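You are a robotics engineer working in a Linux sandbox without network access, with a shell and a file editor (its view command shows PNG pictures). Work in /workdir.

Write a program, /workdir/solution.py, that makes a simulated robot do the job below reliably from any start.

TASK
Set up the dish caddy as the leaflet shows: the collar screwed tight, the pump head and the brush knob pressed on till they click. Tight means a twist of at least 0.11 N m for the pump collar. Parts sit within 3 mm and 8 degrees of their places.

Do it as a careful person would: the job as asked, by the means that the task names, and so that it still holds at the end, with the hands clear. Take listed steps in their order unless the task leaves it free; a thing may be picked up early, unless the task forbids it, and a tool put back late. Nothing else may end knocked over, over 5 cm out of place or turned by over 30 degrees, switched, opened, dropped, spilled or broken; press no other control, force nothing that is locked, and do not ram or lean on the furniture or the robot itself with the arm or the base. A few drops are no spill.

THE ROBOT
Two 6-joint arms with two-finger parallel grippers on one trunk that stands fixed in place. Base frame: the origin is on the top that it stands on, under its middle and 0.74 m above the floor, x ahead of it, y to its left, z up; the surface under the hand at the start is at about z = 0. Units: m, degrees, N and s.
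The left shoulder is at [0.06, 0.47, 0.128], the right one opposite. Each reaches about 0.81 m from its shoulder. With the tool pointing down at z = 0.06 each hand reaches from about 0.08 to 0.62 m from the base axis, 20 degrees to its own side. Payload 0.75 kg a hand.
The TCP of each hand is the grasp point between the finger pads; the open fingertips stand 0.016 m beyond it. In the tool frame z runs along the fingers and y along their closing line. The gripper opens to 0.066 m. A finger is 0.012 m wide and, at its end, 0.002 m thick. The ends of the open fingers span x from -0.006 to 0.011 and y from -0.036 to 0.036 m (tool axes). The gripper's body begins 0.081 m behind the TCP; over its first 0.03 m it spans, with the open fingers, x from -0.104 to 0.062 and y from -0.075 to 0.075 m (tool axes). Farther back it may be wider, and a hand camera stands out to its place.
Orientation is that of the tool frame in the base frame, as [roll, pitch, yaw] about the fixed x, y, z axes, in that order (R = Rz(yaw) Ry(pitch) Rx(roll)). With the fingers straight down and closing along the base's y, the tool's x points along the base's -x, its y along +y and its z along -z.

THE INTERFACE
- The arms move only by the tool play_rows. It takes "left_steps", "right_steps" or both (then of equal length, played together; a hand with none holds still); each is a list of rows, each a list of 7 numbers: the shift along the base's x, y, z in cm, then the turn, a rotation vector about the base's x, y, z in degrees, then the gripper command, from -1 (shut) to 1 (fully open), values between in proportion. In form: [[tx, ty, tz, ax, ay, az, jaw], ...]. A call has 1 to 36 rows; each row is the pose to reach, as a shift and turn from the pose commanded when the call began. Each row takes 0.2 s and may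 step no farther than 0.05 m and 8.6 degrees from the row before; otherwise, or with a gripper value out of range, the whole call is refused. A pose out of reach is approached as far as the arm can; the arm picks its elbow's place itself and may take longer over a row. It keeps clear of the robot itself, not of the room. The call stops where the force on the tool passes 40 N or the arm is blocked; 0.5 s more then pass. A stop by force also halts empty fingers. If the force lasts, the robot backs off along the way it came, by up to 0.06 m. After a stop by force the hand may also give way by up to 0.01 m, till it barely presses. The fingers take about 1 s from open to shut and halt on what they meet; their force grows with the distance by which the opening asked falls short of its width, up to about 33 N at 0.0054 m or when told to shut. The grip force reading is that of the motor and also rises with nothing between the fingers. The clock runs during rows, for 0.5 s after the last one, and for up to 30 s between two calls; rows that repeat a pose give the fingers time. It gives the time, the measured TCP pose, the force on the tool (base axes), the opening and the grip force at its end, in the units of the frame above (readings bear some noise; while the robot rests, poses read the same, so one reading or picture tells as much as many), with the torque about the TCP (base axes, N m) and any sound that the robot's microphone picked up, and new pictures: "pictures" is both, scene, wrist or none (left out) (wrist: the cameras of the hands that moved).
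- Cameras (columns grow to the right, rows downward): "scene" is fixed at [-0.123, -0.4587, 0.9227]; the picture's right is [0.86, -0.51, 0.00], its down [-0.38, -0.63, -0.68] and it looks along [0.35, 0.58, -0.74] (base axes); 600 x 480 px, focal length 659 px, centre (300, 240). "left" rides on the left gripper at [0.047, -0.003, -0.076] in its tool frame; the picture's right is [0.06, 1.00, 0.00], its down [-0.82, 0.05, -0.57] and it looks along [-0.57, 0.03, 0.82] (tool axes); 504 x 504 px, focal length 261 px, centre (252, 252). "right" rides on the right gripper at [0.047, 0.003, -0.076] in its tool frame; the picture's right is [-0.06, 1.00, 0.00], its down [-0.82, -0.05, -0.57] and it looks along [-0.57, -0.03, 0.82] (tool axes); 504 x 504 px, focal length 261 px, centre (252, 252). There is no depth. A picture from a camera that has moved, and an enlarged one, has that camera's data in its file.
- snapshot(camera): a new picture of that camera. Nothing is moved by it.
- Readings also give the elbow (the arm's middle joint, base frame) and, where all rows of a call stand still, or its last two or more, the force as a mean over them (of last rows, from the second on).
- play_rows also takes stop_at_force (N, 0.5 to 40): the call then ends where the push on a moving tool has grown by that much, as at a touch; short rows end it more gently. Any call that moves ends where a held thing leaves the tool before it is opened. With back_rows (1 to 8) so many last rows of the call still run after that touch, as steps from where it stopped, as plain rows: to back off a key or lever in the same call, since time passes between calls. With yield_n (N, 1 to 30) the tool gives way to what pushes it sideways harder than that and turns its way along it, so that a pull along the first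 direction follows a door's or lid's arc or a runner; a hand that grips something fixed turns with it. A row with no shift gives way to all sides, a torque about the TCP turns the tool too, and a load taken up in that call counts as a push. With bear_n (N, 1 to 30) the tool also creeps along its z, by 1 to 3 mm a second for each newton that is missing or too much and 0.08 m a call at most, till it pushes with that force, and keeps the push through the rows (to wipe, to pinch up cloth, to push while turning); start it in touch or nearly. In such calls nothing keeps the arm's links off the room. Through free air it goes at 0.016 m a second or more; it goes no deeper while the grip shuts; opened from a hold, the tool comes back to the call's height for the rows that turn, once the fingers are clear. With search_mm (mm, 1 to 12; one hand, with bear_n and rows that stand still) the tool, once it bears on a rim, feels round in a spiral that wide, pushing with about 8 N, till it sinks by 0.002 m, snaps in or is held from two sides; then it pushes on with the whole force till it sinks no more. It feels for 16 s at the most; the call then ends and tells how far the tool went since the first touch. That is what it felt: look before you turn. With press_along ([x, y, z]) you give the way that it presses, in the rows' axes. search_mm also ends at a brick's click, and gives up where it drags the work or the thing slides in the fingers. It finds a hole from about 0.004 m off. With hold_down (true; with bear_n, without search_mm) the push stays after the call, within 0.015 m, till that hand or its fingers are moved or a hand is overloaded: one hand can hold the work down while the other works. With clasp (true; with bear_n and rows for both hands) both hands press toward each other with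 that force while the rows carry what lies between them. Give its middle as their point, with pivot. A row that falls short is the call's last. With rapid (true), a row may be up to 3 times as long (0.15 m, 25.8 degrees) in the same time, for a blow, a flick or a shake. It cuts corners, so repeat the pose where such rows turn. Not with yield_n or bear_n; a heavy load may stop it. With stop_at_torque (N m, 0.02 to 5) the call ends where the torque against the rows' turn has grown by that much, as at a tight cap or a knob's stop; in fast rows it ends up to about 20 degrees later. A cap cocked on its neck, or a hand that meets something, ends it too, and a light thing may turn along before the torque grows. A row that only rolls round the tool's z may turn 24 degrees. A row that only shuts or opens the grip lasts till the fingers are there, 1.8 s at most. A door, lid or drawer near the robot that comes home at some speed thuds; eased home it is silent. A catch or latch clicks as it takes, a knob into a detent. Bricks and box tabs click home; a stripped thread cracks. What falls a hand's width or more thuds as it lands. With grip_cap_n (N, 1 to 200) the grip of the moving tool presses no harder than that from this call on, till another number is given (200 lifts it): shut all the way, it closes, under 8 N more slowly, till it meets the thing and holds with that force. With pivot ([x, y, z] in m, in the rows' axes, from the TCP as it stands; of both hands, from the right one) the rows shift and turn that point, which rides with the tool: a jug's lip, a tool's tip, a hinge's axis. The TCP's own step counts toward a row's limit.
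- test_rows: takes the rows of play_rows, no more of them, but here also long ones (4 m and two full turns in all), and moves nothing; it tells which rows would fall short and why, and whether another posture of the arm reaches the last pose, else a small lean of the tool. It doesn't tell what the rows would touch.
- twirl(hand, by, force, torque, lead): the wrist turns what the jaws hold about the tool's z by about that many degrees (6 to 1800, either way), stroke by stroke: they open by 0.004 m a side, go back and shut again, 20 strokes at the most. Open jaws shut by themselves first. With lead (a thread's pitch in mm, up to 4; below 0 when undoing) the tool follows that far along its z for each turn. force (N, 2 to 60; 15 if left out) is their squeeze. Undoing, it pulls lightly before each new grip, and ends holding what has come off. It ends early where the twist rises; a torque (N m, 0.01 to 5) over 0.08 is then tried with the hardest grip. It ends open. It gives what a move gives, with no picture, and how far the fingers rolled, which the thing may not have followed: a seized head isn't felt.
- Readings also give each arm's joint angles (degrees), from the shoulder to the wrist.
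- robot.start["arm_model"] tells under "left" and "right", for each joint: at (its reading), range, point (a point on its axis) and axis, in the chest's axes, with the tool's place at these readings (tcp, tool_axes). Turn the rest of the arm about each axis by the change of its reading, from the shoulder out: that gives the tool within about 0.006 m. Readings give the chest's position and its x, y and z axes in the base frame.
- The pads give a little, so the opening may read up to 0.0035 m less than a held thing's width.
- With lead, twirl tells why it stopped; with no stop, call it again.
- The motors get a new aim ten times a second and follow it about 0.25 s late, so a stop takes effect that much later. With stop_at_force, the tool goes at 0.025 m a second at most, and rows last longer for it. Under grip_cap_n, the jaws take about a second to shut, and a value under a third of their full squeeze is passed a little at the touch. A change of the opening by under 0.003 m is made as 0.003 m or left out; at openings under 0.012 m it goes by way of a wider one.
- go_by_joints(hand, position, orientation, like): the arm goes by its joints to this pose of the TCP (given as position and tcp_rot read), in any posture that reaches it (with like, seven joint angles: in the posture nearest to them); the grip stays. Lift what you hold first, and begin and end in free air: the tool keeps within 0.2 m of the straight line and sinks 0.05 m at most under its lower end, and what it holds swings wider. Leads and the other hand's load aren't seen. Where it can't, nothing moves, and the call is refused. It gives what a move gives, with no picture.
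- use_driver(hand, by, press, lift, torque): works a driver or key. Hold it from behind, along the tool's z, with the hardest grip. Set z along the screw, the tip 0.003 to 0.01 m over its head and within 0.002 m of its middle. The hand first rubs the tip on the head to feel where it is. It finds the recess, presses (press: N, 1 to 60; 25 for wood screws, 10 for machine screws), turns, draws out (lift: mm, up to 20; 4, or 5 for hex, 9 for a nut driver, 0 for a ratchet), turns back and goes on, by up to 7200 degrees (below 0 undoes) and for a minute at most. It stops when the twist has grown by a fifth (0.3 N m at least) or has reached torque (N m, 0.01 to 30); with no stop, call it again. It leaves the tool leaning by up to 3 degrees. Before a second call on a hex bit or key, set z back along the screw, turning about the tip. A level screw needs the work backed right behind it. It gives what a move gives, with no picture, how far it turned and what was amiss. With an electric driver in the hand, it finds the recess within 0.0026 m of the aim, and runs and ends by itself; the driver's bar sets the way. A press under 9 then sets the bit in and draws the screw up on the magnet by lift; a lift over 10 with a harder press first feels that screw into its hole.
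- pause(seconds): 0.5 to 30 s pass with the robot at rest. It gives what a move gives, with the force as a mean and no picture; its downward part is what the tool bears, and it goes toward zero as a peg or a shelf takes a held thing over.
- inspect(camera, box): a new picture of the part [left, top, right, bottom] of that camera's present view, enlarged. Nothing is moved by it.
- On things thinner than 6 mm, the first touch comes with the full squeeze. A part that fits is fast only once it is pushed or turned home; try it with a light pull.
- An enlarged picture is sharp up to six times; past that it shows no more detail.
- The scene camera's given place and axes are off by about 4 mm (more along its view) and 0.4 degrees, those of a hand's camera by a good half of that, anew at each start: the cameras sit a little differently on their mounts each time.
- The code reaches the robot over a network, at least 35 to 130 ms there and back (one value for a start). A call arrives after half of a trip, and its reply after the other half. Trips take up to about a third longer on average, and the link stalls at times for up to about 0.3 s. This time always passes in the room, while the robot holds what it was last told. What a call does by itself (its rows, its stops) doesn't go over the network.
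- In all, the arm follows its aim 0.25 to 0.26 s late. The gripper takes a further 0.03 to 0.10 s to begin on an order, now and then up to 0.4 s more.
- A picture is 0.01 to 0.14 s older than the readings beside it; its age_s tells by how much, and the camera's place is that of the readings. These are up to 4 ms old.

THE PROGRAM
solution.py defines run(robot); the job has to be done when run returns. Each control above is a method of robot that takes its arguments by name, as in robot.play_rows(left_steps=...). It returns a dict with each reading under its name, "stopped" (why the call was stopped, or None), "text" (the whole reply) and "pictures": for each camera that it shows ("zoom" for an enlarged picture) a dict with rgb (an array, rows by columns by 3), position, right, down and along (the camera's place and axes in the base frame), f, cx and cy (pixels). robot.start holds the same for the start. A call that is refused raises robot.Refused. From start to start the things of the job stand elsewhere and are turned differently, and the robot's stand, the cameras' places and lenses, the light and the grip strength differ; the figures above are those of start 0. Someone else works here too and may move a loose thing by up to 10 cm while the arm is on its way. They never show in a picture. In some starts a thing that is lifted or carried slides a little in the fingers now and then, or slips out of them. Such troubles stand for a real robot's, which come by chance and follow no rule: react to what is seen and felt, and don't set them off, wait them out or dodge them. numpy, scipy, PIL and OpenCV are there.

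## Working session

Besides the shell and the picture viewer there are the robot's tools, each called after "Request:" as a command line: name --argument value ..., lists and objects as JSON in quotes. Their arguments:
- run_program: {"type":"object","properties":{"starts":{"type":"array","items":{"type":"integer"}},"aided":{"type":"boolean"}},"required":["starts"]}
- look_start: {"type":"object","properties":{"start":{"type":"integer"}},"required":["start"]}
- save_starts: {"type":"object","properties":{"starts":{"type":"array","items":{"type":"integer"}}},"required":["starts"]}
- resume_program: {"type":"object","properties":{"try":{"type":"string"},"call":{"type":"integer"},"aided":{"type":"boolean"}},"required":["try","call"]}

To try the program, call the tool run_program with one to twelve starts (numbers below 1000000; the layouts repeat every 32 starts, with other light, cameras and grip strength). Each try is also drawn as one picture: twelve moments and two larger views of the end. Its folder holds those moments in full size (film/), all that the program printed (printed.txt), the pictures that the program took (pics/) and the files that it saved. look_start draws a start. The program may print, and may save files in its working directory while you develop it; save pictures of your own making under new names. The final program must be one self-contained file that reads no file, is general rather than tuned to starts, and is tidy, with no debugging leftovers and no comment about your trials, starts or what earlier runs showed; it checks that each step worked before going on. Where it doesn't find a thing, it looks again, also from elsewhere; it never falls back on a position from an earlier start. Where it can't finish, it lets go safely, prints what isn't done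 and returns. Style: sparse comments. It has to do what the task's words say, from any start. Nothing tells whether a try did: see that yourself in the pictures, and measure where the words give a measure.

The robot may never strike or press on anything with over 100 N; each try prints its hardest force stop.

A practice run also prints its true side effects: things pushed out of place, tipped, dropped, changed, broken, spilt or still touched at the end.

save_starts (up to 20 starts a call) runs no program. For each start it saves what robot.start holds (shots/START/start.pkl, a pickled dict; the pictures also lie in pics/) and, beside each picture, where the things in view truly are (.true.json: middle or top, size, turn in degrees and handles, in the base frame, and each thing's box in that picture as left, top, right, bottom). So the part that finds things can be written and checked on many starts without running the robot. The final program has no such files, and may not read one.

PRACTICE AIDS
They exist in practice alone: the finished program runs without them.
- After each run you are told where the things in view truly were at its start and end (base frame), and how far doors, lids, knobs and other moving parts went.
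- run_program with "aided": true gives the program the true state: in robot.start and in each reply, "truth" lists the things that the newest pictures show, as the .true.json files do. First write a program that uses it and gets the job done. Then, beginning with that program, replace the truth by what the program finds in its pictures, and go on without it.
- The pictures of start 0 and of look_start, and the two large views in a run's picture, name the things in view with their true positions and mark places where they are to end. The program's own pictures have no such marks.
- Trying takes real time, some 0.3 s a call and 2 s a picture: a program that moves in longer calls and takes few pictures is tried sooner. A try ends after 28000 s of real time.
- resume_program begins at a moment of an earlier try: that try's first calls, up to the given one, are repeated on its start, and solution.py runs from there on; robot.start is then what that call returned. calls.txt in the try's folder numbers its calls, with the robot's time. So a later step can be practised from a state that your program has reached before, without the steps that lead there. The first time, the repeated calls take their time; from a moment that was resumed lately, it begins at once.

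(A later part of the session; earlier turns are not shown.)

View /workdir/tmp/a.png

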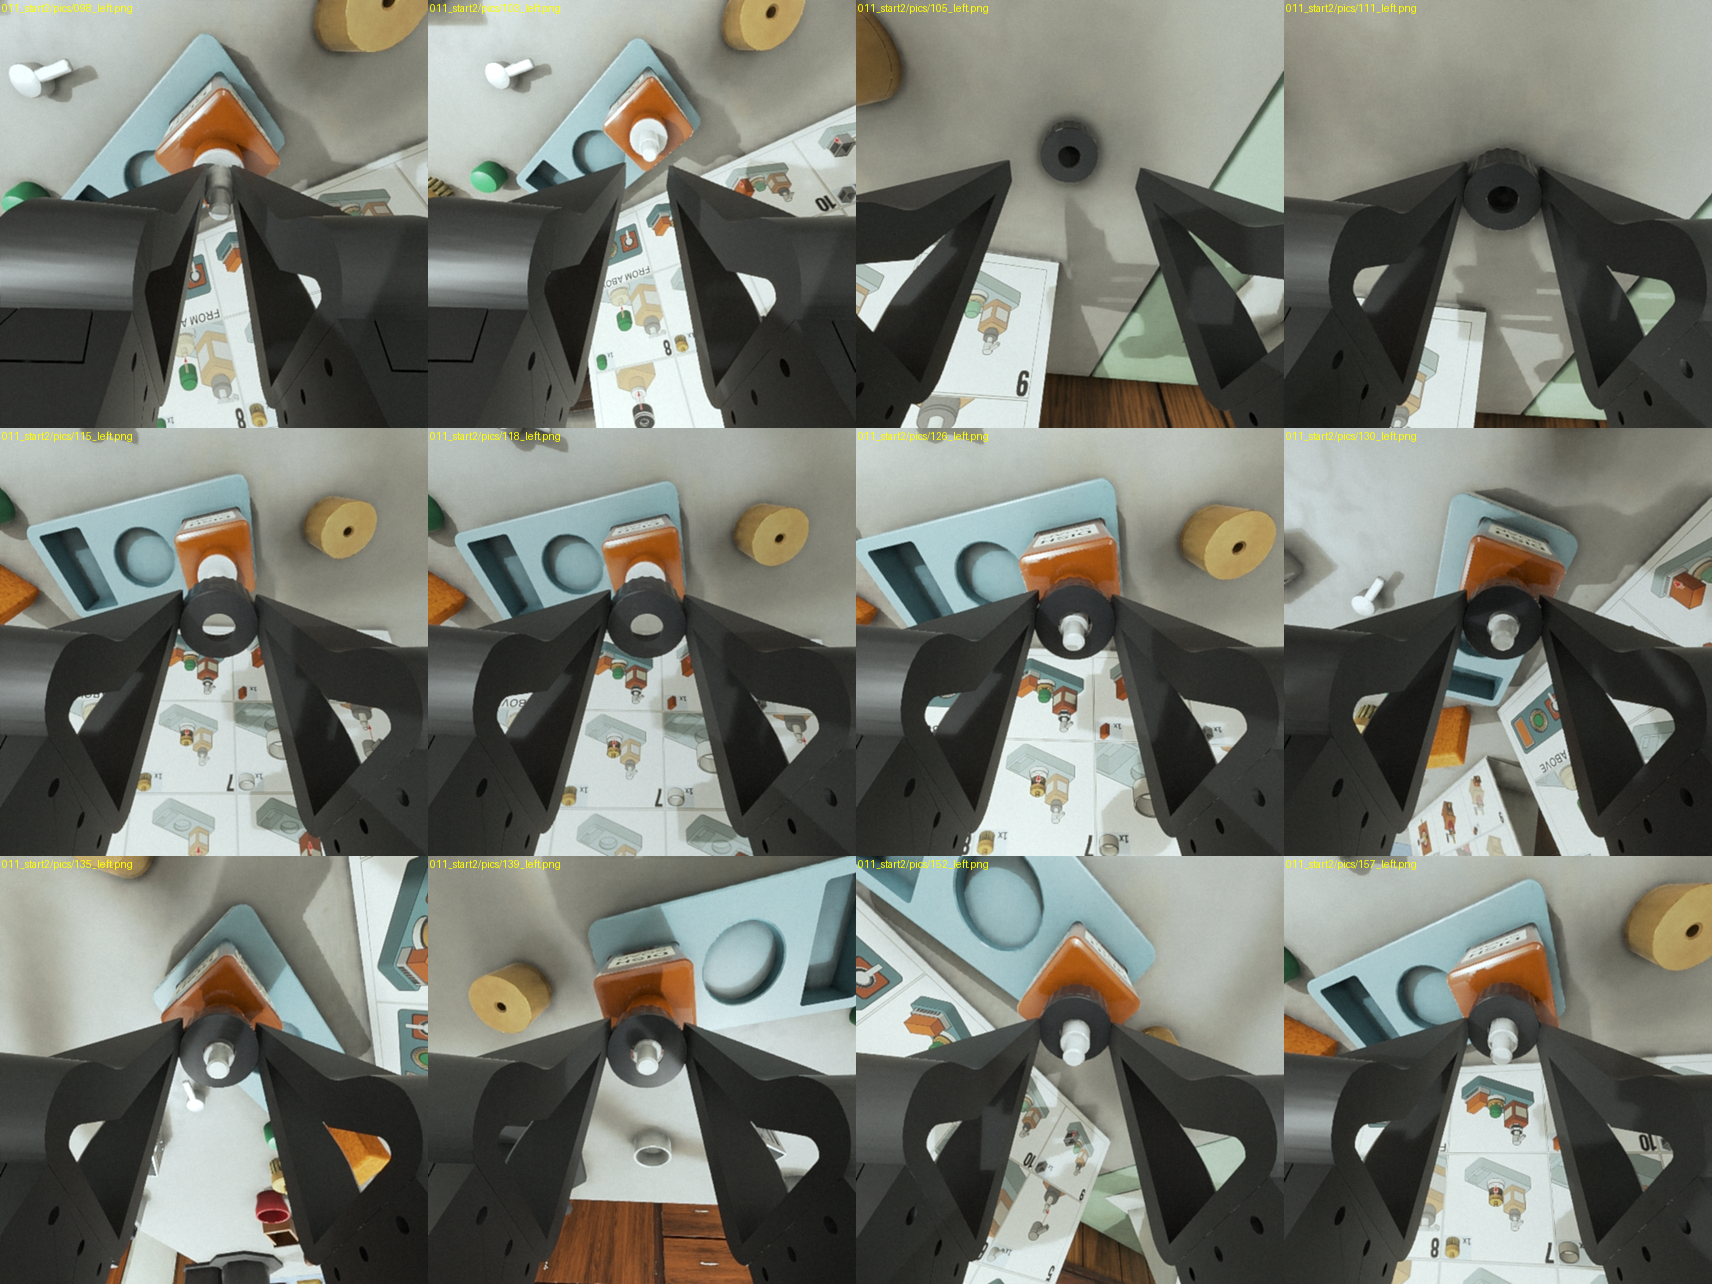

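```bash
cd /workdir && ls && wc -l src/*.py dev/*.py && cat build.py && cat src/a_geometry.py src/b_arm.py
```

```text
build.py
dev
pics
runs
shots
solution.py
src
start0
tmp
   219 src/a_geometry.py
   170 src/b_arm.py
   200 src/c_vision.py
    74 src/d_parts.py
    92 src/e_detect.py
   137 src/f_plan.py
   169 src/g_scene.py
   137 src/h_job.py
    33 dev/cov.py
    70 dev/dims.py
    33 dev/dims2.py
     2 dev/head0.py
    74 dev/hooks.py
    23 dev/kin0.py
    23 dev/lay.py
    25 dev/ld.py
    14 dev/m1.py
    15 dev/mont.py
    21 dev/sv.py
    16 dev/sv2.py
    17 dev/sv3.py
    16 dev/t1.py
    66 dev/t10.py
    32 dev/t11.py
    18 dev/t12.py
    28 dev/t2.py
     9 dev/t3.py
     9 dev/t4.py
    24 dev/t5.py
    65 dev/t6.py
    54 dev/t7.py
    29 dev/t8.py
    16 dev/t9.py
   104 dev/vis0.py
    17 dev/x_fin.py
    18 dev/x_sys.py
  2069 total
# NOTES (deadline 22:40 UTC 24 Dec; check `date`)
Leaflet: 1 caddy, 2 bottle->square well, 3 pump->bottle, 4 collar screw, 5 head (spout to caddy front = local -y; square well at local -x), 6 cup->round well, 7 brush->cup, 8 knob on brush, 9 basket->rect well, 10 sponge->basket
shots/0..31 saved (save_starts counted as SHOWN: no new layout left -> must say so in closing words; use fresh start numbers). dev/mont.py OUT cols scale files.. = montage. no matplotlib.
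import sys,glob,re
dev='final' not in sys.argv
out=''
for f in sorted(glob.glob('/workdir/src/*.py')):
    for l in open(f):
        if l.rstrip().endswith('#dev'):
            if dev and not re.match(r'from \w+ import \*',l): out+=l
        else: out+=l
if dev:
    out+='\n\n'+open('/workdir/dev/hooks.py').read()
    for f in sys.argv[1:]:
        if ':' in f:
            import pickle,base64
            run,n=f.split(':');L=pickle.load(open(f'/workdir/runs/{run}/log.pkl','rb'))
            out+='\nRESUME = %r\n'%base64.b64encode(pickle.dumps((L['calls'][0][2],L['states'][int(n)],int(n))))
        else: out+='\n\n'+open(f).read()
    out+='''

_run = run
def run(robot):
    try: _run(robot)
    except Exception:
        builtins.print('CRASH'); print(traceback.format_exc()[-700:]); pickle.dump(DEV, open('log.pkl', 'wb'))
'''
open('/workdir/solution.py','w').write(re.sub(r'\n{4,}','\n\n\n',out))
"""Sets up the dish caddy.

Every part is an outline model fitted to the hand camera's pictures. The caddy
serves as the gauge for the hand's true pose, and the joints are steered with
their friction allowed for.
"""
import itertools

import cv2
import numpy as np
from scipy import ndimage
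from scipy.spatial.transform import Rotation

MM = 1e-3
DEG = np.pi / 180


# ---------------------------------------------------------------- geometry

def pose(position=(0, 0, 0), rotation=None, yaw=0.0):
    T = np.eye(4)
    T[:3, 3] = position
    if rotation is None:
        T[:2, :2] = [[np.cos(yaw), -np.sin(yaw)], [np.sin(yaw), np.cos(yaw)]]
    else:
        T[:3, :3] = rotation
    return T


def turn(rotvec):
    return cv2.Rodrigues(np.array(rotvec, float))[0]


def rotvec_of(R):
    return Rotation.from_matrix(R).as_rotvec()


def inv(T):
    return pose(-T[:3, :3].T @ T[:3, 3], T[:3, :3].T)


def apply(T, points):
    return points @ T[:3, :3].T + T[:3, 3]


def twist(v):
    return pose(v[:3], turn(v[3:]))


def untwist(T):
    return np.r_[T[:3, 3], rotvec_of(T[:3, :3])]


def shifted(T, by):
    return pose(T[:3, 3] + by, T[:3, :3])


def yaw_of(T):
    return np.arctan2(T[1, 0], T[0, 0])


def tilt_of(T):
    return np.arccos(np.clip(T[2, 2], -1, 1))


def wrap(angle, period=2 * np.pi):
    return (angle + period / 2) % period - period / 2


def unit(v):
    return v / (np.linalg.norm(v, axis=-1, keepdims=True) + 1e-12)


def spread(xy, z, tilt, yaw):
    """Standard deviations of a pose, given in mm and degrees."""
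    return np.array([xy * MM, xy * MM, z * MM, tilt * DEG, tilt * DEG, yaw * DEG])


class Frame:
    """A pose in a parent frame; a fit may correct it."""

    def __init__(self, T, parent=None):
        self.T, self.parent, self.unknown = T, parent, self

    def chain(self):
        return [self] + (self.parent.chain() if self.parent else [])

    def world(self):
        return self.parent.world() @ self.T if self.parent else self.T

    def attach(self, parent):
        self.T = inv(parent.world()) @ self.world() if parent else self.world()
        self.parent = parent

    def sensitivity(self):
        return np.eye(6)

    def deviation(self, mean):
        return untwist(inv(mean) @ self.T)

    def correct(self, step):
        self.T = self.T @ twist(step)


class Posture:
    """Where an arm's calibration puts its tool at these joint readings."""

    def __init__(self, arm, q):
        self.unknown, self.q, self.error, self.T = arm, q, None, None

    def chain(self):
        return [self]

    def world(self):
        if self.error is not self.unknown.error:
            self.error, self.T = self.unknown.error, self.unknown.tool(self.q)
        return self.T

    def sensitivity(self):
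        return self.unknown.sensitivity(self.q)


def ring(z, radius, hx=None, hy=None, edge=1.0):
    """A circle or rounded rectangle, in mm; edge is how well it shows in a picture."""
    return z * MM, radius * MM, (hx or radius) * MM, (hy or radius) * MM, edge


class Loft:
    """A solid, or a hole, swept through level rings."""

    CORNERS = ((1, 1), (-1, 1), (-1, -1), (1, -1))

    def __init__(self, *rings, at=(0, 0), hole=False, sides=1.0):
        self.rings, self.at, self.hole, self.sides = np.array(rings), np.array(at) * MM, hole, sides
        self.round = np.allclose(self.rings[:, 1], self.rings[:, 2])

    def distance(self, points):
        z, heights = points[..., 2], self.rings[:, 0]
        r, hx, hy = (np.interp(z, heights, self.rings[:, k]) for k in (1, 2, 3))
        x = np.abs(points[..., 0] - self.at[0]) - hx + r
        y = np.abs(points[..., 1] - self.at[1]) - hy + r
        side = np.hypot(np.maximum(x, 0), np.maximum(y, 0)) + np.minimum(np.maximum(x, y), 0) - r
        end = np.maximum(heights[0] - z, z - heights[-1])
        return np.hypot(np.maximum(side, 0), np.maximum(end, 0)) + np.minimum(np.maximum(side, end), 0)

    def rim(self, index, step):
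        z, r, hx, hy, edge = self.rings[index]
        angles, centres = [], []
        arc = max(int(np.pi / 2 * r / step), 7 if self.round else 1)
        for k, corner in enumerate(self.CORNERS):
            a = np.array([hx - r, hy - r]) * corner
            b = np.array([hx - r, hy - r]) * self.CORNERS[(k + 1) % 4]
            n = int(np.linalg.norm(b - a) / step)
            angles += [(k + (i + 0.5) / arc) * np.pi / 2 for i in range(arc)] + [(k + 1) * np.pi / 2] * n
            centres += [a] * arc + [a + (b - a) * (i + 0.5) / n for i in range(n)]
        c, s, one = np.cos(angles), np.sin(angles), np.ones(len(angles))
        return np.c_[self.at + centres + r * np.c_[c, s], z * one, -s, c, 0 * one, edge * one]

    def limbs(self, eye, step):
        """The outline of the side as seen from eye."""
        found = []
        for low, high in zip(self.rings, self.rings[1:]):
            n = int((high[0] - low[0]) / step)
            if n == 0 or self.hole or not self.sides:
                continue
            slope = (low[1] - high[1]) / (high[0] - low[0])
            for corner in [(0, 0)] if self.round else self.CORNERS:
                a, b = (self.at + (r[2:4] - r[1]) * corner for r in (low, high))
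                to_eye = eye[:2] - a
                cos = (low[1] - slope * (eye[2] - low[0])) / (np.hypot(*to_eye) + 1e-9)
                for sign in (1, -1) if abs(cos) < 1 else ():
                    angle = np.arctan2(to_eye[1], to_eye[0]) + sign * np.arccos(cos)
                    out = np.array([np.cos(angle), np.sin(angle)])
                    if np.all(out * corner >= 0):
                        found.append(segment(np.r_[a + low[1] * out, low[0]],
                                             np.r_[b + high[1] * out, high[0]], n, self.sides))
        return found


def segment(a, b, n, weight=1.0):
    """Edge samples, each a row of point, direction and weight."""
    t = (np.arange(n)[:, None] + 0.5) / n
    return np.c_[a + (b - a) * t, np.tile(np.r_[unit(b - a), weight], (n, 1))]


class Shape:
    RAY = np.r_[np.arange(1, 40, 1.3), np.arange(40, 130, 3)] * MM

    def __init__(self, *lofts, step=2.0):
        self.lofts, self.step = lofts, step * MM
        self.solids = [loft for loft in lofts if not loft.hole]
        self.rims = np.vstack([loft.rim(i, self.step) for loft in lofts
                               for i in np.flatnonzero(loft.rings[:, 4])])
        self.skin = np.vstack([loft.rim(i, 3 * self.step)[:, :3] for loft in self.solids
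                               for i in range(len(loft.rings))])
        self.height = self.skin[:, 2].max()
        self.radius = np.hypot(*self.skin[:, :2].T).max()

    def distance(self, points):
        return np.min([loft.distance(points) for loft in self.solids], axis=0)

    def hides(self, points, eye):
        """Which of the points this shape covers as seen from eye."""
        middle = np.array([0, 0, self.height / 2])
        size = np.hypot(self.radius, self.height / 2)
        ray = unit(eye - points)
        along = np.sum((middle - points) * ray, axis=1)
        near = np.linalg.norm(points + ray * np.maximum(along, 0)[:, None] - middle, axis=1) < size
        begin = np.maximum(along[near] - size, 0)
        probe = points[near, None] + ray[near, None] * (begin[:, None] + self.RAY)[..., None]
        inside = np.zeros(probe.shape[:2], bool)
        for loft in self.lofts:
            d = loft.distance(probe)
            inside = inside & (d > 0.15 * MM) if loft.hole else inside | (d < -0.15 * MM)
        near[near] = inside.any(axis=1)
        return near

    def edges(self, eye):
        return np.vstack([self.rims] + [limb for loft in self.lofts for limb in loft.limbs(eye, self.step)])
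from a_geometry import *  #dev


# --------------------------------------------------------------------- arm

OPEN = 0.066
DOWN = pose(rotation=np.diag([-1.0, 1, -1]))


class Trouble(Exception):
    """A step went wrong in a way that a fresh attempt may mend."""


class Arm:
    """An arm's kinematics, their calibration, and moves that allow for joint friction."""

    AXES = np.eye(3)[[2, 1, 1, 2, 1, 2]]
    LINKS = np.array([[0, 0, 0], [0.06, 0, 0.3], [0, 0, 0.3], [0, 0, 0], [0, 0, 0], [0, 0, 0.2]])
    LOW = np.array([-170, -95, 22, -80, 12, -168]) * DEG
    HIGH = np.array([170, 67, 170, 80, 122, 168]) * DEG
    FRICTION = np.array([0.16, 1.0, 0.42, 0.12, 0.19, 0.17]) * DEG
    BREAKAWAY = np.array([0.06, 0.1, 0.13, 0.1, 0.08, 0.08]) * DEG
    ERROR_SPREAD = np.r_[np.full(6, 2 * DEG), spread(3, 3, 0.2, 0.2), spread(0.5, 0.7, 0.3, 0.3)]

    def __init__(self, robot, side):
        self.robot, self.side = robot, side
        self.shoulder = np.add(robot.start["arm_model"][side]["point"][1], robot.start["chest position"])
        self.error = np.zeros(18)
        self.sag = np.zeros(6)
        self.opening = OPEN
        self.held = self.mount = None
        self.hand = Frame(np.eye(4))
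        self.read(robot.start)
        self.aim = self.q

    def links(self, q):
        frames = [pose(self.shoulder)]
        for axis, link, angle in zip(self.AXES, self.LINKS, q):
            R = turn(axis * angle)
            frames.append(frames[-1] @ pose(R @ link, R))
        return frames

    def nominal_joints(self, T):
        """Joint angles for one pose or an array of poses; NaN beyond the arm's length."""
        upper, bend = np.hypot(*self.LINKS[1, ::2]), np.arctan2(*self.LINKS[1, ::2])
        fore = self.LINKS[2, 2]
        x, y, z = np.moveaxis(T[..., :3, 3] - self.LINKS[5, 2] * T[..., :3, 2] - self.shoulder, -1, 0)
        cos = (x * x + y * y + z * z - upper ** 2 - fore ** 2) / (2 * upper * fore)
        elbow = np.arccos(np.where(np.abs(cos) < 1, cos, np.nan))
        waist = np.arctan2(y, x)
        lift = np.arctan2(np.hypot(x, y), z) - np.arctan2(fore * np.sin(elbow), upper + fore * cos)
        angles = np.nan_to_num(np.stack([waist, lift + elbow], axis=-1))
        M = np.swapaxes(Rotation.from_euler("ZY", angles).as_matrix(), -1, -2) @ T[..., :3, :3]
        return np.stack([waist, lift - bend, elbow + bend, np.arctan2(M[..., 1, 2], M[..., 0, 2]),
                         np.arccos(np.clip(M[..., 2, 2], -1, 1)),
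                         np.arctan2(M[..., 2, 1], -M[..., 2, 0])], axis=-1)

    def tool(self, q):
        return twist(self.error[6:12]) @ self.links(q + self.error[:6])[-1] @ twist(self.error[12:])

    def joints(self, T):
        T = inv(twist(self.error[6:12])) @ T @ inv(twist(self.error[12:]))
        return self.nominal_joints(T) - self.error[:6]

    def allows(self, q):
        return np.all((q > self.LOW) & (q < self.HIGH), axis=-1)

    def sensitivity(self, q):
        """How each calibration error moves the tool, in the tool's frame."""
        frames = self.links(q + self.error[:6])
        back = inv(frames[-1])
        hinges = [(back @ frame, axis) for frame, axis in zip(frames, self.AXES)]
        hinges += [(back, axis) for axis in np.eye(3)]
        turns = np.array([np.r_[np.cross(T[:3, 3], T[:3, :3] @ a), T[:3, :3] @ a] for T, a in hinges]).T
        return np.c_[turns[:, :6], np.r_[back[:3, :3], np.zeros((3, 3))], turns[:, 6:], np.eye(6)]

    def deviation(self, mean):
        return self.error - mean

    def correct(self, step):
        self.error = self.error + step

    def read(self, reply):
        self.reply = reply
        rotation = Rotation.from_euler("xyz", reply[self.side + "_tcp_rot"], degrees=True).as_matrix()
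        self.q = self.nominal_joints(pose(reply[self.side + "_position"], rotation))
        self.width = reply[self.side + "_gripper_width"]
        self.hand = Frame(self.hand.T, Posture(self, self.q))
        if self.held:
            self.held.parent = self.hand

    def play(self, aims, **options):
        """Send these joint aims as rows; returns why they were cut short, or None."""
        for first in range(0, len(aims), 36):
            start, rows = self.links(self.aim)[-1], []
            for aim in aims[first:first + 36]:
                T = self.links(aim)[-1]
                rows.append([*(T[:3, 3] - start[:3, 3]) * 100, *rotvec_of(T[:3, :3] @ start[:3, :3].T) / DEG,
                             2 * self.opening / OPEN - 1])
            self.read(self.robot.play_rows(**{self.side + "_steps": np.round(rows, 4).tolist()}, **options))
            self.aim = aim
            if self.reply["stopped"]:
                self.aim = self.q
                return self.reply["stopped"]
        return None

    def follow(self, path, **options):
        """Lead each joint along the path by as much as its friction holds it back."""
        behind, aims = self.q, []
        for q in path:
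            behind = np.clip(behind, q - self.BREAKAWAY, q + self.BREAKAWAY)
            aims.append(q + self.sag + self.FRICTION * (q - behind) / self.BREAKAWAY)
        return self.play(self.spaced(aims + aims[-1:]), **options)

    def spaced(self, aims):
        rows, last = [], self.aim
        for aim in aims:
            n = int(self.length(last, aim) / 0.04) + 1
            rows += [last + (aim - last) * (k + 1) / n for k in range(n)]
            last = aim
        return rows

    def length(self, a, b):
        step = untwist(inv(self.links(a)[-1]) @ self.links(b)[-1])
        return max(np.linalg.norm(step[:3]), 0.3 * np.linalg.norm(step[3:]), 0.3 * np.abs(a - b).max())

    def travel(self, *stations, pace=0.025):
        """Go through free air along straight lines in joint space."""
        corners = np.array([self.q, *stations])
        ends = np.cumsum([0] + [self.length(a, b) + 1e-9 for a, b in zip(corners, corners[1:])])
        along = eased(int(ends[-1] / pace + np.sqrt(ends[-1] / pace) * 2) + 1) * ends[-1]
        self.free_move([np.array([np.interp(s, ends, joint) for joint in corners.T]) for s in along])

    def free_move(self, path):
        far = self.length(self.q, path[-1]) > 0.06
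        stopped = self.follow(path)
        if stopped:
            raise Trouble(stopped)
        self.sag = np.clip(self.sag + (path[-1] - self.q) * (0.7 if far else 0.3), -3 * DEG, 3 * DEG)

    def line(self, target, pace):
        start = self.hand.world()
        shift, rotation = target[:3, 3] - start[:3, 3], rotvec_of(target[:3, :3] @ start[:3, :3].T)
        size = max(np.linalg.norm(shift), 0.3 * np.linalg.norm(rotation))
        poses = [pose(start[:3, 3] + shift * t, turn(rotation * t) @ start[:3, :3])
                 for t in eased(int(1.5 * size / pace) + 2)]
        path = self.joints(np.array(poses) @ inv(self.hand.T))
        if not np.all((path > self.LOW - 2 * DEG) & (path < self.HIGH + 2 * DEG)):
            raise Trouble("out of reach")
        return list(path)

    def miss(self, target, point=(0, 0, 0)):
        """How far a point of the tool is from where the target pose would have it."""
        point = np.array(point, float)
        return apply(self.hand.world(), point) - apply(target, point)

    def move(self, target, pace=0.015, within=None, point=(0, 0, 0)):
        """Go straight to a pose, and correct until the point is within that distance."""
        for _ in range(4):
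            self.free_move(self.line(target, pace))
            if within is None or np.linalg.norm(self.miss(target, point) * (1, 1, 0.4)) < within:
                break

    def grip(self, opening, **options):
        self.opening = min(opening, OPEN)
        self.play([self.aim] * 2, **options)


def eased(n):
    return (1 - np.cos(np.arange(1, n + 1) / n * np.pi)) / 2
```

```bash
cd /workdir && cat src/c_vision.py src/d_parts.py
```

```text
from a_geometry import *  #dev


# ------------------------------------------------------------------ vision

FINGER_OUTLINE = np.array([[15.0, 15.4, -15], [8.7, 1.6, 16.5], [8.7, 0, 16.5],
                           [-1.2, 0, 16.6], [-21.9, 5.8, -40]]) * MM
FINGER_BULK = np.array([[-1.2, 0, 16.6], [8.7, 0, 16.5], [8.7, 1.7, 16.5], [-1.2, 1.7, 16.6],
                        [-23, 5.5, -42], [22, 5.5, -42], [20, 27, -42], [-23, 27, -42],
                        [-22, 5.5, -65], [26, 5.5, -52], [26, 27, -52], [-22, 27, -65]]) * MM


def grid(centre, half, cell, z):
    x, y = (c + np.arange(-round(h / cell), round(h / cell) + 1) * cell for c, h in zip(centre, half))
    return np.stack(np.meshgrid(x, y, [z]), axis=-1)[:, :, 0]


class View:
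    """A picture and the frame of its camera."""

    def __init__(self, picture, camera, opening=None):
        self.rgb, self.f, self.camera = picture["rgb"], picture["f"], camera
        self.centre = np.array([picture["cx"], picture["cy"]]) - 0.5
        self.image = cv2.GaussianBlur(self.rgb.astype(np.float32), (0, 0), 0.6)
        self.opening, self.range = opening, 1.6 if opening is None else 0.62
        self.clear = np.ones(self.rgb.shape[:2], np.uint8)
        if opening is not None:
            self.mask_fingers()
        self.grey = self.table_grey()

    def mask_fingers(self):
        self.clear[:] = 1
        for side in (1, -1):
            corners = (FINGER_BULK + (0, self.opening / 2, 0)) * (1, side, 1)
            pixels = self.project(apply(inv(self.camera.T), corners))
            cv2.fillConvexPoly(self.clear, cv2.convexHull(np.round(pixels).astype(np.int32)), 0)
        margin = 2 * int(1.5 + self.f / 260) + 1
        self.clear = cv2.erode(self.clear, np.ones((margin, margin), np.uint8))

    def project(self, points):
        return points[..., :2] / np.maximum(points[..., 2:], 1e-3) * self.f + self.centre

    def pixels(self, points):
        return self.project(apply(inv(self.camera.world()), points))

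    def shows(self, pixels):
        h, w = self.clear.shape
        x, y = np.moveaxis(np.round(np.clip(pixels, 0, (w - 1, h - 1))).astype(int), -1, 0)
        return (x > 2) & (y > 2) & (x < w - 3) & (y < h - 3) & (self.clear[y, x] > 0)

    def sample(self, pixels):
        pixels = pixels.astype(np.float32)
        return cv2.remap(self.image, pixels[..., 0], pixels[..., 1], cv2.INTER_CUBIC,
                         borderMode=cv2.BORDER_REPLICATE)

    def colours(self, pixels):
        """Chroma and log brightness, taken against the grey of the table."""
        colour = np.maximum(self.sample(pixels) + 4, 1) / (self.grey + 4)
        total = colour.sum(axis=-1, keepdims=True)
        return np.concatenate([-np.diff(colour, axis=-1) / total, np.log(total / 3)], axis=-1)

    def table_grey(self):
        pixels = self.pixels(grid((0.22, 0.2), (0.24, 0.36), 0.008, 0.0)).reshape(-1, 2)
        colour = self.sample(pixels[None])[0][self.shows(pixels)]
        colour = colour[(np.ptp(colour, axis=1) < 0.2 * colour.max(axis=1)) & (colour.max(axis=1) > 70)]
        return np.median(colour, axis=0) if len(colour) > 20 else np.array([150.0, 148, 140])

    def normals(self, T, edges):
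        pixels = self.project(apply(T, edges[:, :3]))
        along = unit(self.project(apply(T, edges[:, :3] + edges[:, 3:6] * 1e-4)) - pixels)
        return pixels, np.c_[along[:, 1], -along[:, 0]]

    def slopes(self, pixels, normal, offsets):
        """The change of colour across each edge sample, at these offsets along its normal."""
        line = pixels[:, None] + normal[:, None] * offsets[None, :, None]
        along = np.c_[-normal[:, 1], normal[:, 0]][:, None]
        profile = sum(self.sample(line + k * along) for k in (-1.2, 0, 1.2)) / 3
        return profile[:, 2:] - profile[:, :-2], profile[:, 1:-1]


def peak(strength, score, offsets):
    """Place and height of the best local maximum in each row."""
    is_peak = (strength[:, 1:-1] >= strength[:, :-2]) & (strength[:, 1:-1] > strength[:, 2:])
    score = score[:, 1:-1] * is_peak
    k, rows = score.argmax(axis=1) + 1, np.arange(len(score))
    a, b, c = strength[rows, k - 1], strength[rows, k], strength[rows, k + 1]
    place = offsets[k] + np.clip(0.25 * (a - c) / np.minimum(a - 2 * b + c, -1e-6), -0.25, 0.25)
    return place, b * (score.max(axis=1) > 0)


class Match:
    """Edge samples of a frame, each with the line in the picture that it should lie on."""

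    def __init__(self, view, frame, points, targets, normal, weight):
        self.view, self.frame, self.points = view, frame, points
        self.targets, self.normal, self.weight = targets, normal, weight

    def residuals(self):
        in_camera = apply(inv(self.view.camera.world()) @ self.frame.world(), self.points)
        return np.sum((self.view.project(in_camera) - self.targets) * self.normal, axis=1), in_camera

    def linearise(self, columns, size):
        error, p = self.residuals()
        slope = np.c_[self.normal, -np.sum(self.normal * p[:, :2], axis=1) / p[:, 2]] * self.view.f / p[:, 2:]
        J = np.zeros((len(error), size))
        for sign, frame in ((1, self.frame), (-1, self.view.camera)):
            for link in frame.chain():
                if link.unknown in columns:
                    T = inv(link.world()) @ self.view.camera.world()
                    push = slope @ T[:3, :3].T
                    J[:, columns[link.unknown]] += sign * np.c_[push, np.cross(apply(T, p), push)] @ link.sensitivity()
        return error, J

    def support(self, tolerance=0.8):
        """The weight of the samples that lie on an edge in the picture."""
        return np.sum(self.weight * np.exp(-(self.residuals()[0] / tolerance) ** 2))


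def visible_edges(view, thing, others):
    T, eye = thing.world(), view.camera.world()[:3, 3]
    edges = thing.shape.edges(apply(inv(T), eye))
    in_camera = apply(inv(view.camera.world()) @ T, edges[:, :3])
    edges = edges[view.shows(view.project(in_camera)) & (in_camera[:, 2] > 0.02)]
    for other in dict.fromkeys([thing, *others]):
        if len(edges):
            back = inv(other.world())
            edges = edges[~other.shape.hides(apply(back @ T, edges[:, :3]), apply(back, eye))]
    return edges


def match_edges(view, frame, edges, reach):
    pixels, normal = view.normals(inv(view.camera.world()) @ frame.world(), edges)
    offsets = np.arange(-np.ceil(reach) - 1, np.ceil(reach) + 1.01, 0.5)
    strength = np.linalg.norm(view.slopes(pixels, normal, offsets)[0], axis=2)
    offsets = offsets[1:-1]
    place, height = peak(strength, np.sqrt(strength) * np.exp(-(offsets / reach) ** 2), offsets)
    targets = pixels + normal * place[:, None]
    weight = edges[:, 6] * np.clip((height - 2) / 10, 0, 1) * view.shows(targets)
    return Match(view, frame, edges[:, :3], targets, normal, weight)


def solve(matches, priors, scale, rounds=2):
    """Correct the unknowns, each given with its prior mean and spread, so that the matches agree."""
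    stiffness = np.concatenate([sigma for _, sigma in priors.values()]) ** -2.0
    ends = np.cumsum([0] + [len(sigma) for _, sigma in priors.values()])
    columns = {unknown: slice(a, b) for unknown, a, b in zip(priors, ends, ends[1:])}
    for _ in range(rounds):
        H = np.diag(stiffness)
        b = stiffness * np.concatenate([unknown.deviation(mean) for unknown, (mean, _) in priors.items()])
        for match in matches:
            error, J = match.linearise(columns, len(b))
            weight = match.weight / (1 + (error / scale) ** 2) ** 2
            H += J.T @ (J * weight[:, None])
            b += J.T @ (weight * error)
        step = np.linalg.solve(H, -b)
        for unknown, column in columns.items():
            unknown.correct(step[column])


def refine(sightings, priors, reaches):
    """Fit edges given as (view, frame, samples), narrowing the search step by step."""
    for reach in reaches:
        matches = [match_edges(view, frame, edges, reach) for view, frame, edges in sightings]
        solve(matches, priors, reach / 2)
    return matches


def placement(picture):
    axes = np.array([picture["right"], picture["down"], picture["along"]]).T
    return pose(picture["position"], Rotation.from_matrix(axes).as_matrix())


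def finger_edges(opening):
    """The fingers' outline, directed so that the normals point off the fingers."""
    edges = []
    for side in (1, -1):
        a, b, _, _, e = corners = (FINGER_OUTLINE + (0, opening / 2, 0)) * (1, side, 1)
        for start, end, n in ((b, a, 14), (corners[3], corners[2], 6), (e, corners[3], 20)):
            edges.append(segment(start + (end - start) * 0.06, end - (end - start) * 0.06, n)
                         * [1, 1, 1, side, side, side, 1])
    return np.vstack(edges)


def find_mount(pictures, nominal):
    """Where the camera sits on the hand, from the fingers in (picture, opening) pairs."""
    hand = Frame(np.eye(4))
    camera = Frame(nominal, hand)
    views = [(View(picture, camera), finger_edges(opening)) for picture, opening in pictures]
    for reach in (16, 10, 6, 3, 2, 2):
        matches = []
        for view, edges in views:
            pixels, normal = view.normals(inv(camera.T), edges)
            offsets = np.arange(-reach - 1, reach + 1.01, 0.5)
            slope, colour = view.slopes(pixels, normal, offsets)
            rise = slope.mean(axis=2) * (colour.mean(axis=2) - slope.mean(axis=2) / 2 < 120)
            place, height = peak(rise, np.maximum(rise, 0), offsets[1:-1])
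            matches.append(Match(view, hand, edges[:, :3], pixels + normal * place[:, None], normal,
                                 np.clip(height / 25, 0, 1) ** 2))
        solve(matches, {camera: (nominal, spread(4, 4, 0.45, 0.45))}, max(0.5, reach * 0.3), 3)
    return camera.T
from c_vision import *  #dev


# ------------------------------------------------------------------- parts

def well(at, floor, top, *section):
    return Loft(ring(floor, *section, edge=0), ring(top, *section), ring(top + 5, *section, edge=0),
                at=(at, 0), hole=True)


SHAPES = {
    "caddy": Shape(Loft(ring(0, 11, 97.7, 46.8, 0), ring(34, 10.4, 97.7, 46.8), sides=0),
                   well(-64, 6, 34, 4.5, 25.5, 25.5), well(4, 20, 34, 27.5), well(68, 6, 34, 3.4, 19.5, 38.5),
                   step=3),
    "bottle": Shape(Loft(ring(1.5, 4.8, 24.8, 24.8, 0.5), ring(86.7, 4.8, 24.8, 24.8)),
                    Loft(ring(86.7, 12.3, edge=0.3), ring(102.8, 12.3)), well(0, 20, 102.8, 8.3), step=3),
    "holder": Shape(Loft(ring(0, 22, edge=0.5), ring(45.9, 22)), well(0, 8, 45.9, 4.5)),
    "pump": Shape(Loft(ring(0, 2.9, edge=0), ring(64, 2.9, edge=0), ring(70.5, 7.7, edge=0.5), ring(91, 7.7, edge=0)),
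                  Loft(ring(91, 12.3, edge=0), ring(92.2, 12.3)),
                  Loft(ring(92.2, 6, edge=0), ring(110.3, 6, edge=0.5)),
                  Loft(ring(110.3, 4, edge=0), ring(120, 4, edge=0.5))),
    "collar": Shape(Loft(ring(0, 16.1, edge=0.7), ring(15.7, 16.1)), well(0, -1, 15.7, 6.2)),
    "head": Shape(Loft(ring(0, 10.5, edge=0.5), ring(17.5, 10.4)),
                  Loft(ring(12, 1, 3.5, 13.5, 0.3), ring(16.3, 1, 3.5, 13.5), at=(0, -21.6))),
    "cup": Shape(Loft(ring(1.5, 27, edge=0.5), ring(25.8, 27)), well(0, 3, 25.8, 23.6)),
    "brush": Shape(Loft(ring(0, 20, edge=0), ring(23.5, 20, edge=0), sides=0),
                   Loft(ring(23.5, 22), ring(34.4, 22), ring(36.5, 20.2, edge=0)),
                   Loft(ring(36.5, 6, edge=0.5), ring(45.3, 6, edge=0.5))),
    "knob": Shape(Loft(ring(1.5, 16.8, edge=0.7), ring(18.2, 16.8, edge=0), ring(25.7, 14.2))),
    "basket": Shape(Loft(ring(1.5, 3, 18.9, 37.9, 0.5), ring(45.9, 3, 18.9, 37.9)), well(0, 3, 45.9, 1, 16.9, 35.9)),
    "sponge": Shape(Loft(ring(1.5, 3.2, 13.8, 32.7, 0.5), ring(70.1, 3.2, 13.8, 32.7))),
}


class Part:
    """What a part looks like from above.

    face is the height of its top outline in mm, tint its red-green and green-blue
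    chroma, shade its log brightness against the table with the spread of that, and
    symmetry how many times it repeats in a full turn (0 for a round one).
    """

    def __init__(self, name, face, tint, shade, symmetry):
        self.name, self.shape, self.face = name, SHAPES[name], face * MM
        self.tint, self.shade, self.symmetry = np.array(tint), shade, symmetry

    def likeness(self, colours):
        size = np.linalg.norm(self.tint)
        along = self.tint / size
        off = colours[..., :2] - self.tint
        chi = ((off @ along / (0.014 + 0.25 * size)) ** 2 + (off @ (-along[1], along[0]) / (0.016 + 0.1 * size)) ** 2
               + ((colours[..., 2] - self.shade[0]) / self.shade[1]) ** 2)
        return (1 + chi / 4) ** -2


PARTS = {part.name: part for part in (
    Part("caddy", 34, (-0.055, -0.027), (-0.1, 0.6), 1),
    Part("bottle", 86.7, (0.21, 0.11), (-0.5, 0.5), 4),
    Part("holder", 45.9, (0.085, 0.115), (-0.12, 0.4), 0),
    Part("pump", 92.2, (-0.001, -0.006), (0.2, 0.3), 0),
    Part("collar", 15.7, (-0.002, -0.016), (-0.95, 0.4), 0),
    Part("head", 17, (-0.003, -0.016), (0.3, 0.3), 1),
    Part("cup", 25.8, (-0.003, -0.007), (0.05, 0.5), 0),
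    Part("brush", 34.4, (0.067, 0.119), (0.0, 0.35), 0),
    Part("knob", 24, (-0.2, 0.107), (-0.22, 0.4), 0),
    Part("basket", 45.9, (-0.004, -0.013), (-0.15, 0.6), 2),
    Part("sponge", 70.1, (0.183, 0.2), (-0.18, 0.35), 2),
)}


class Thing(Frame):
    def __init__(self, name, T, parent=None):
        super().__init__(T, parent)
        self.name, self.part, self.shape = name, PARTS[name], SHAPES[name]
```

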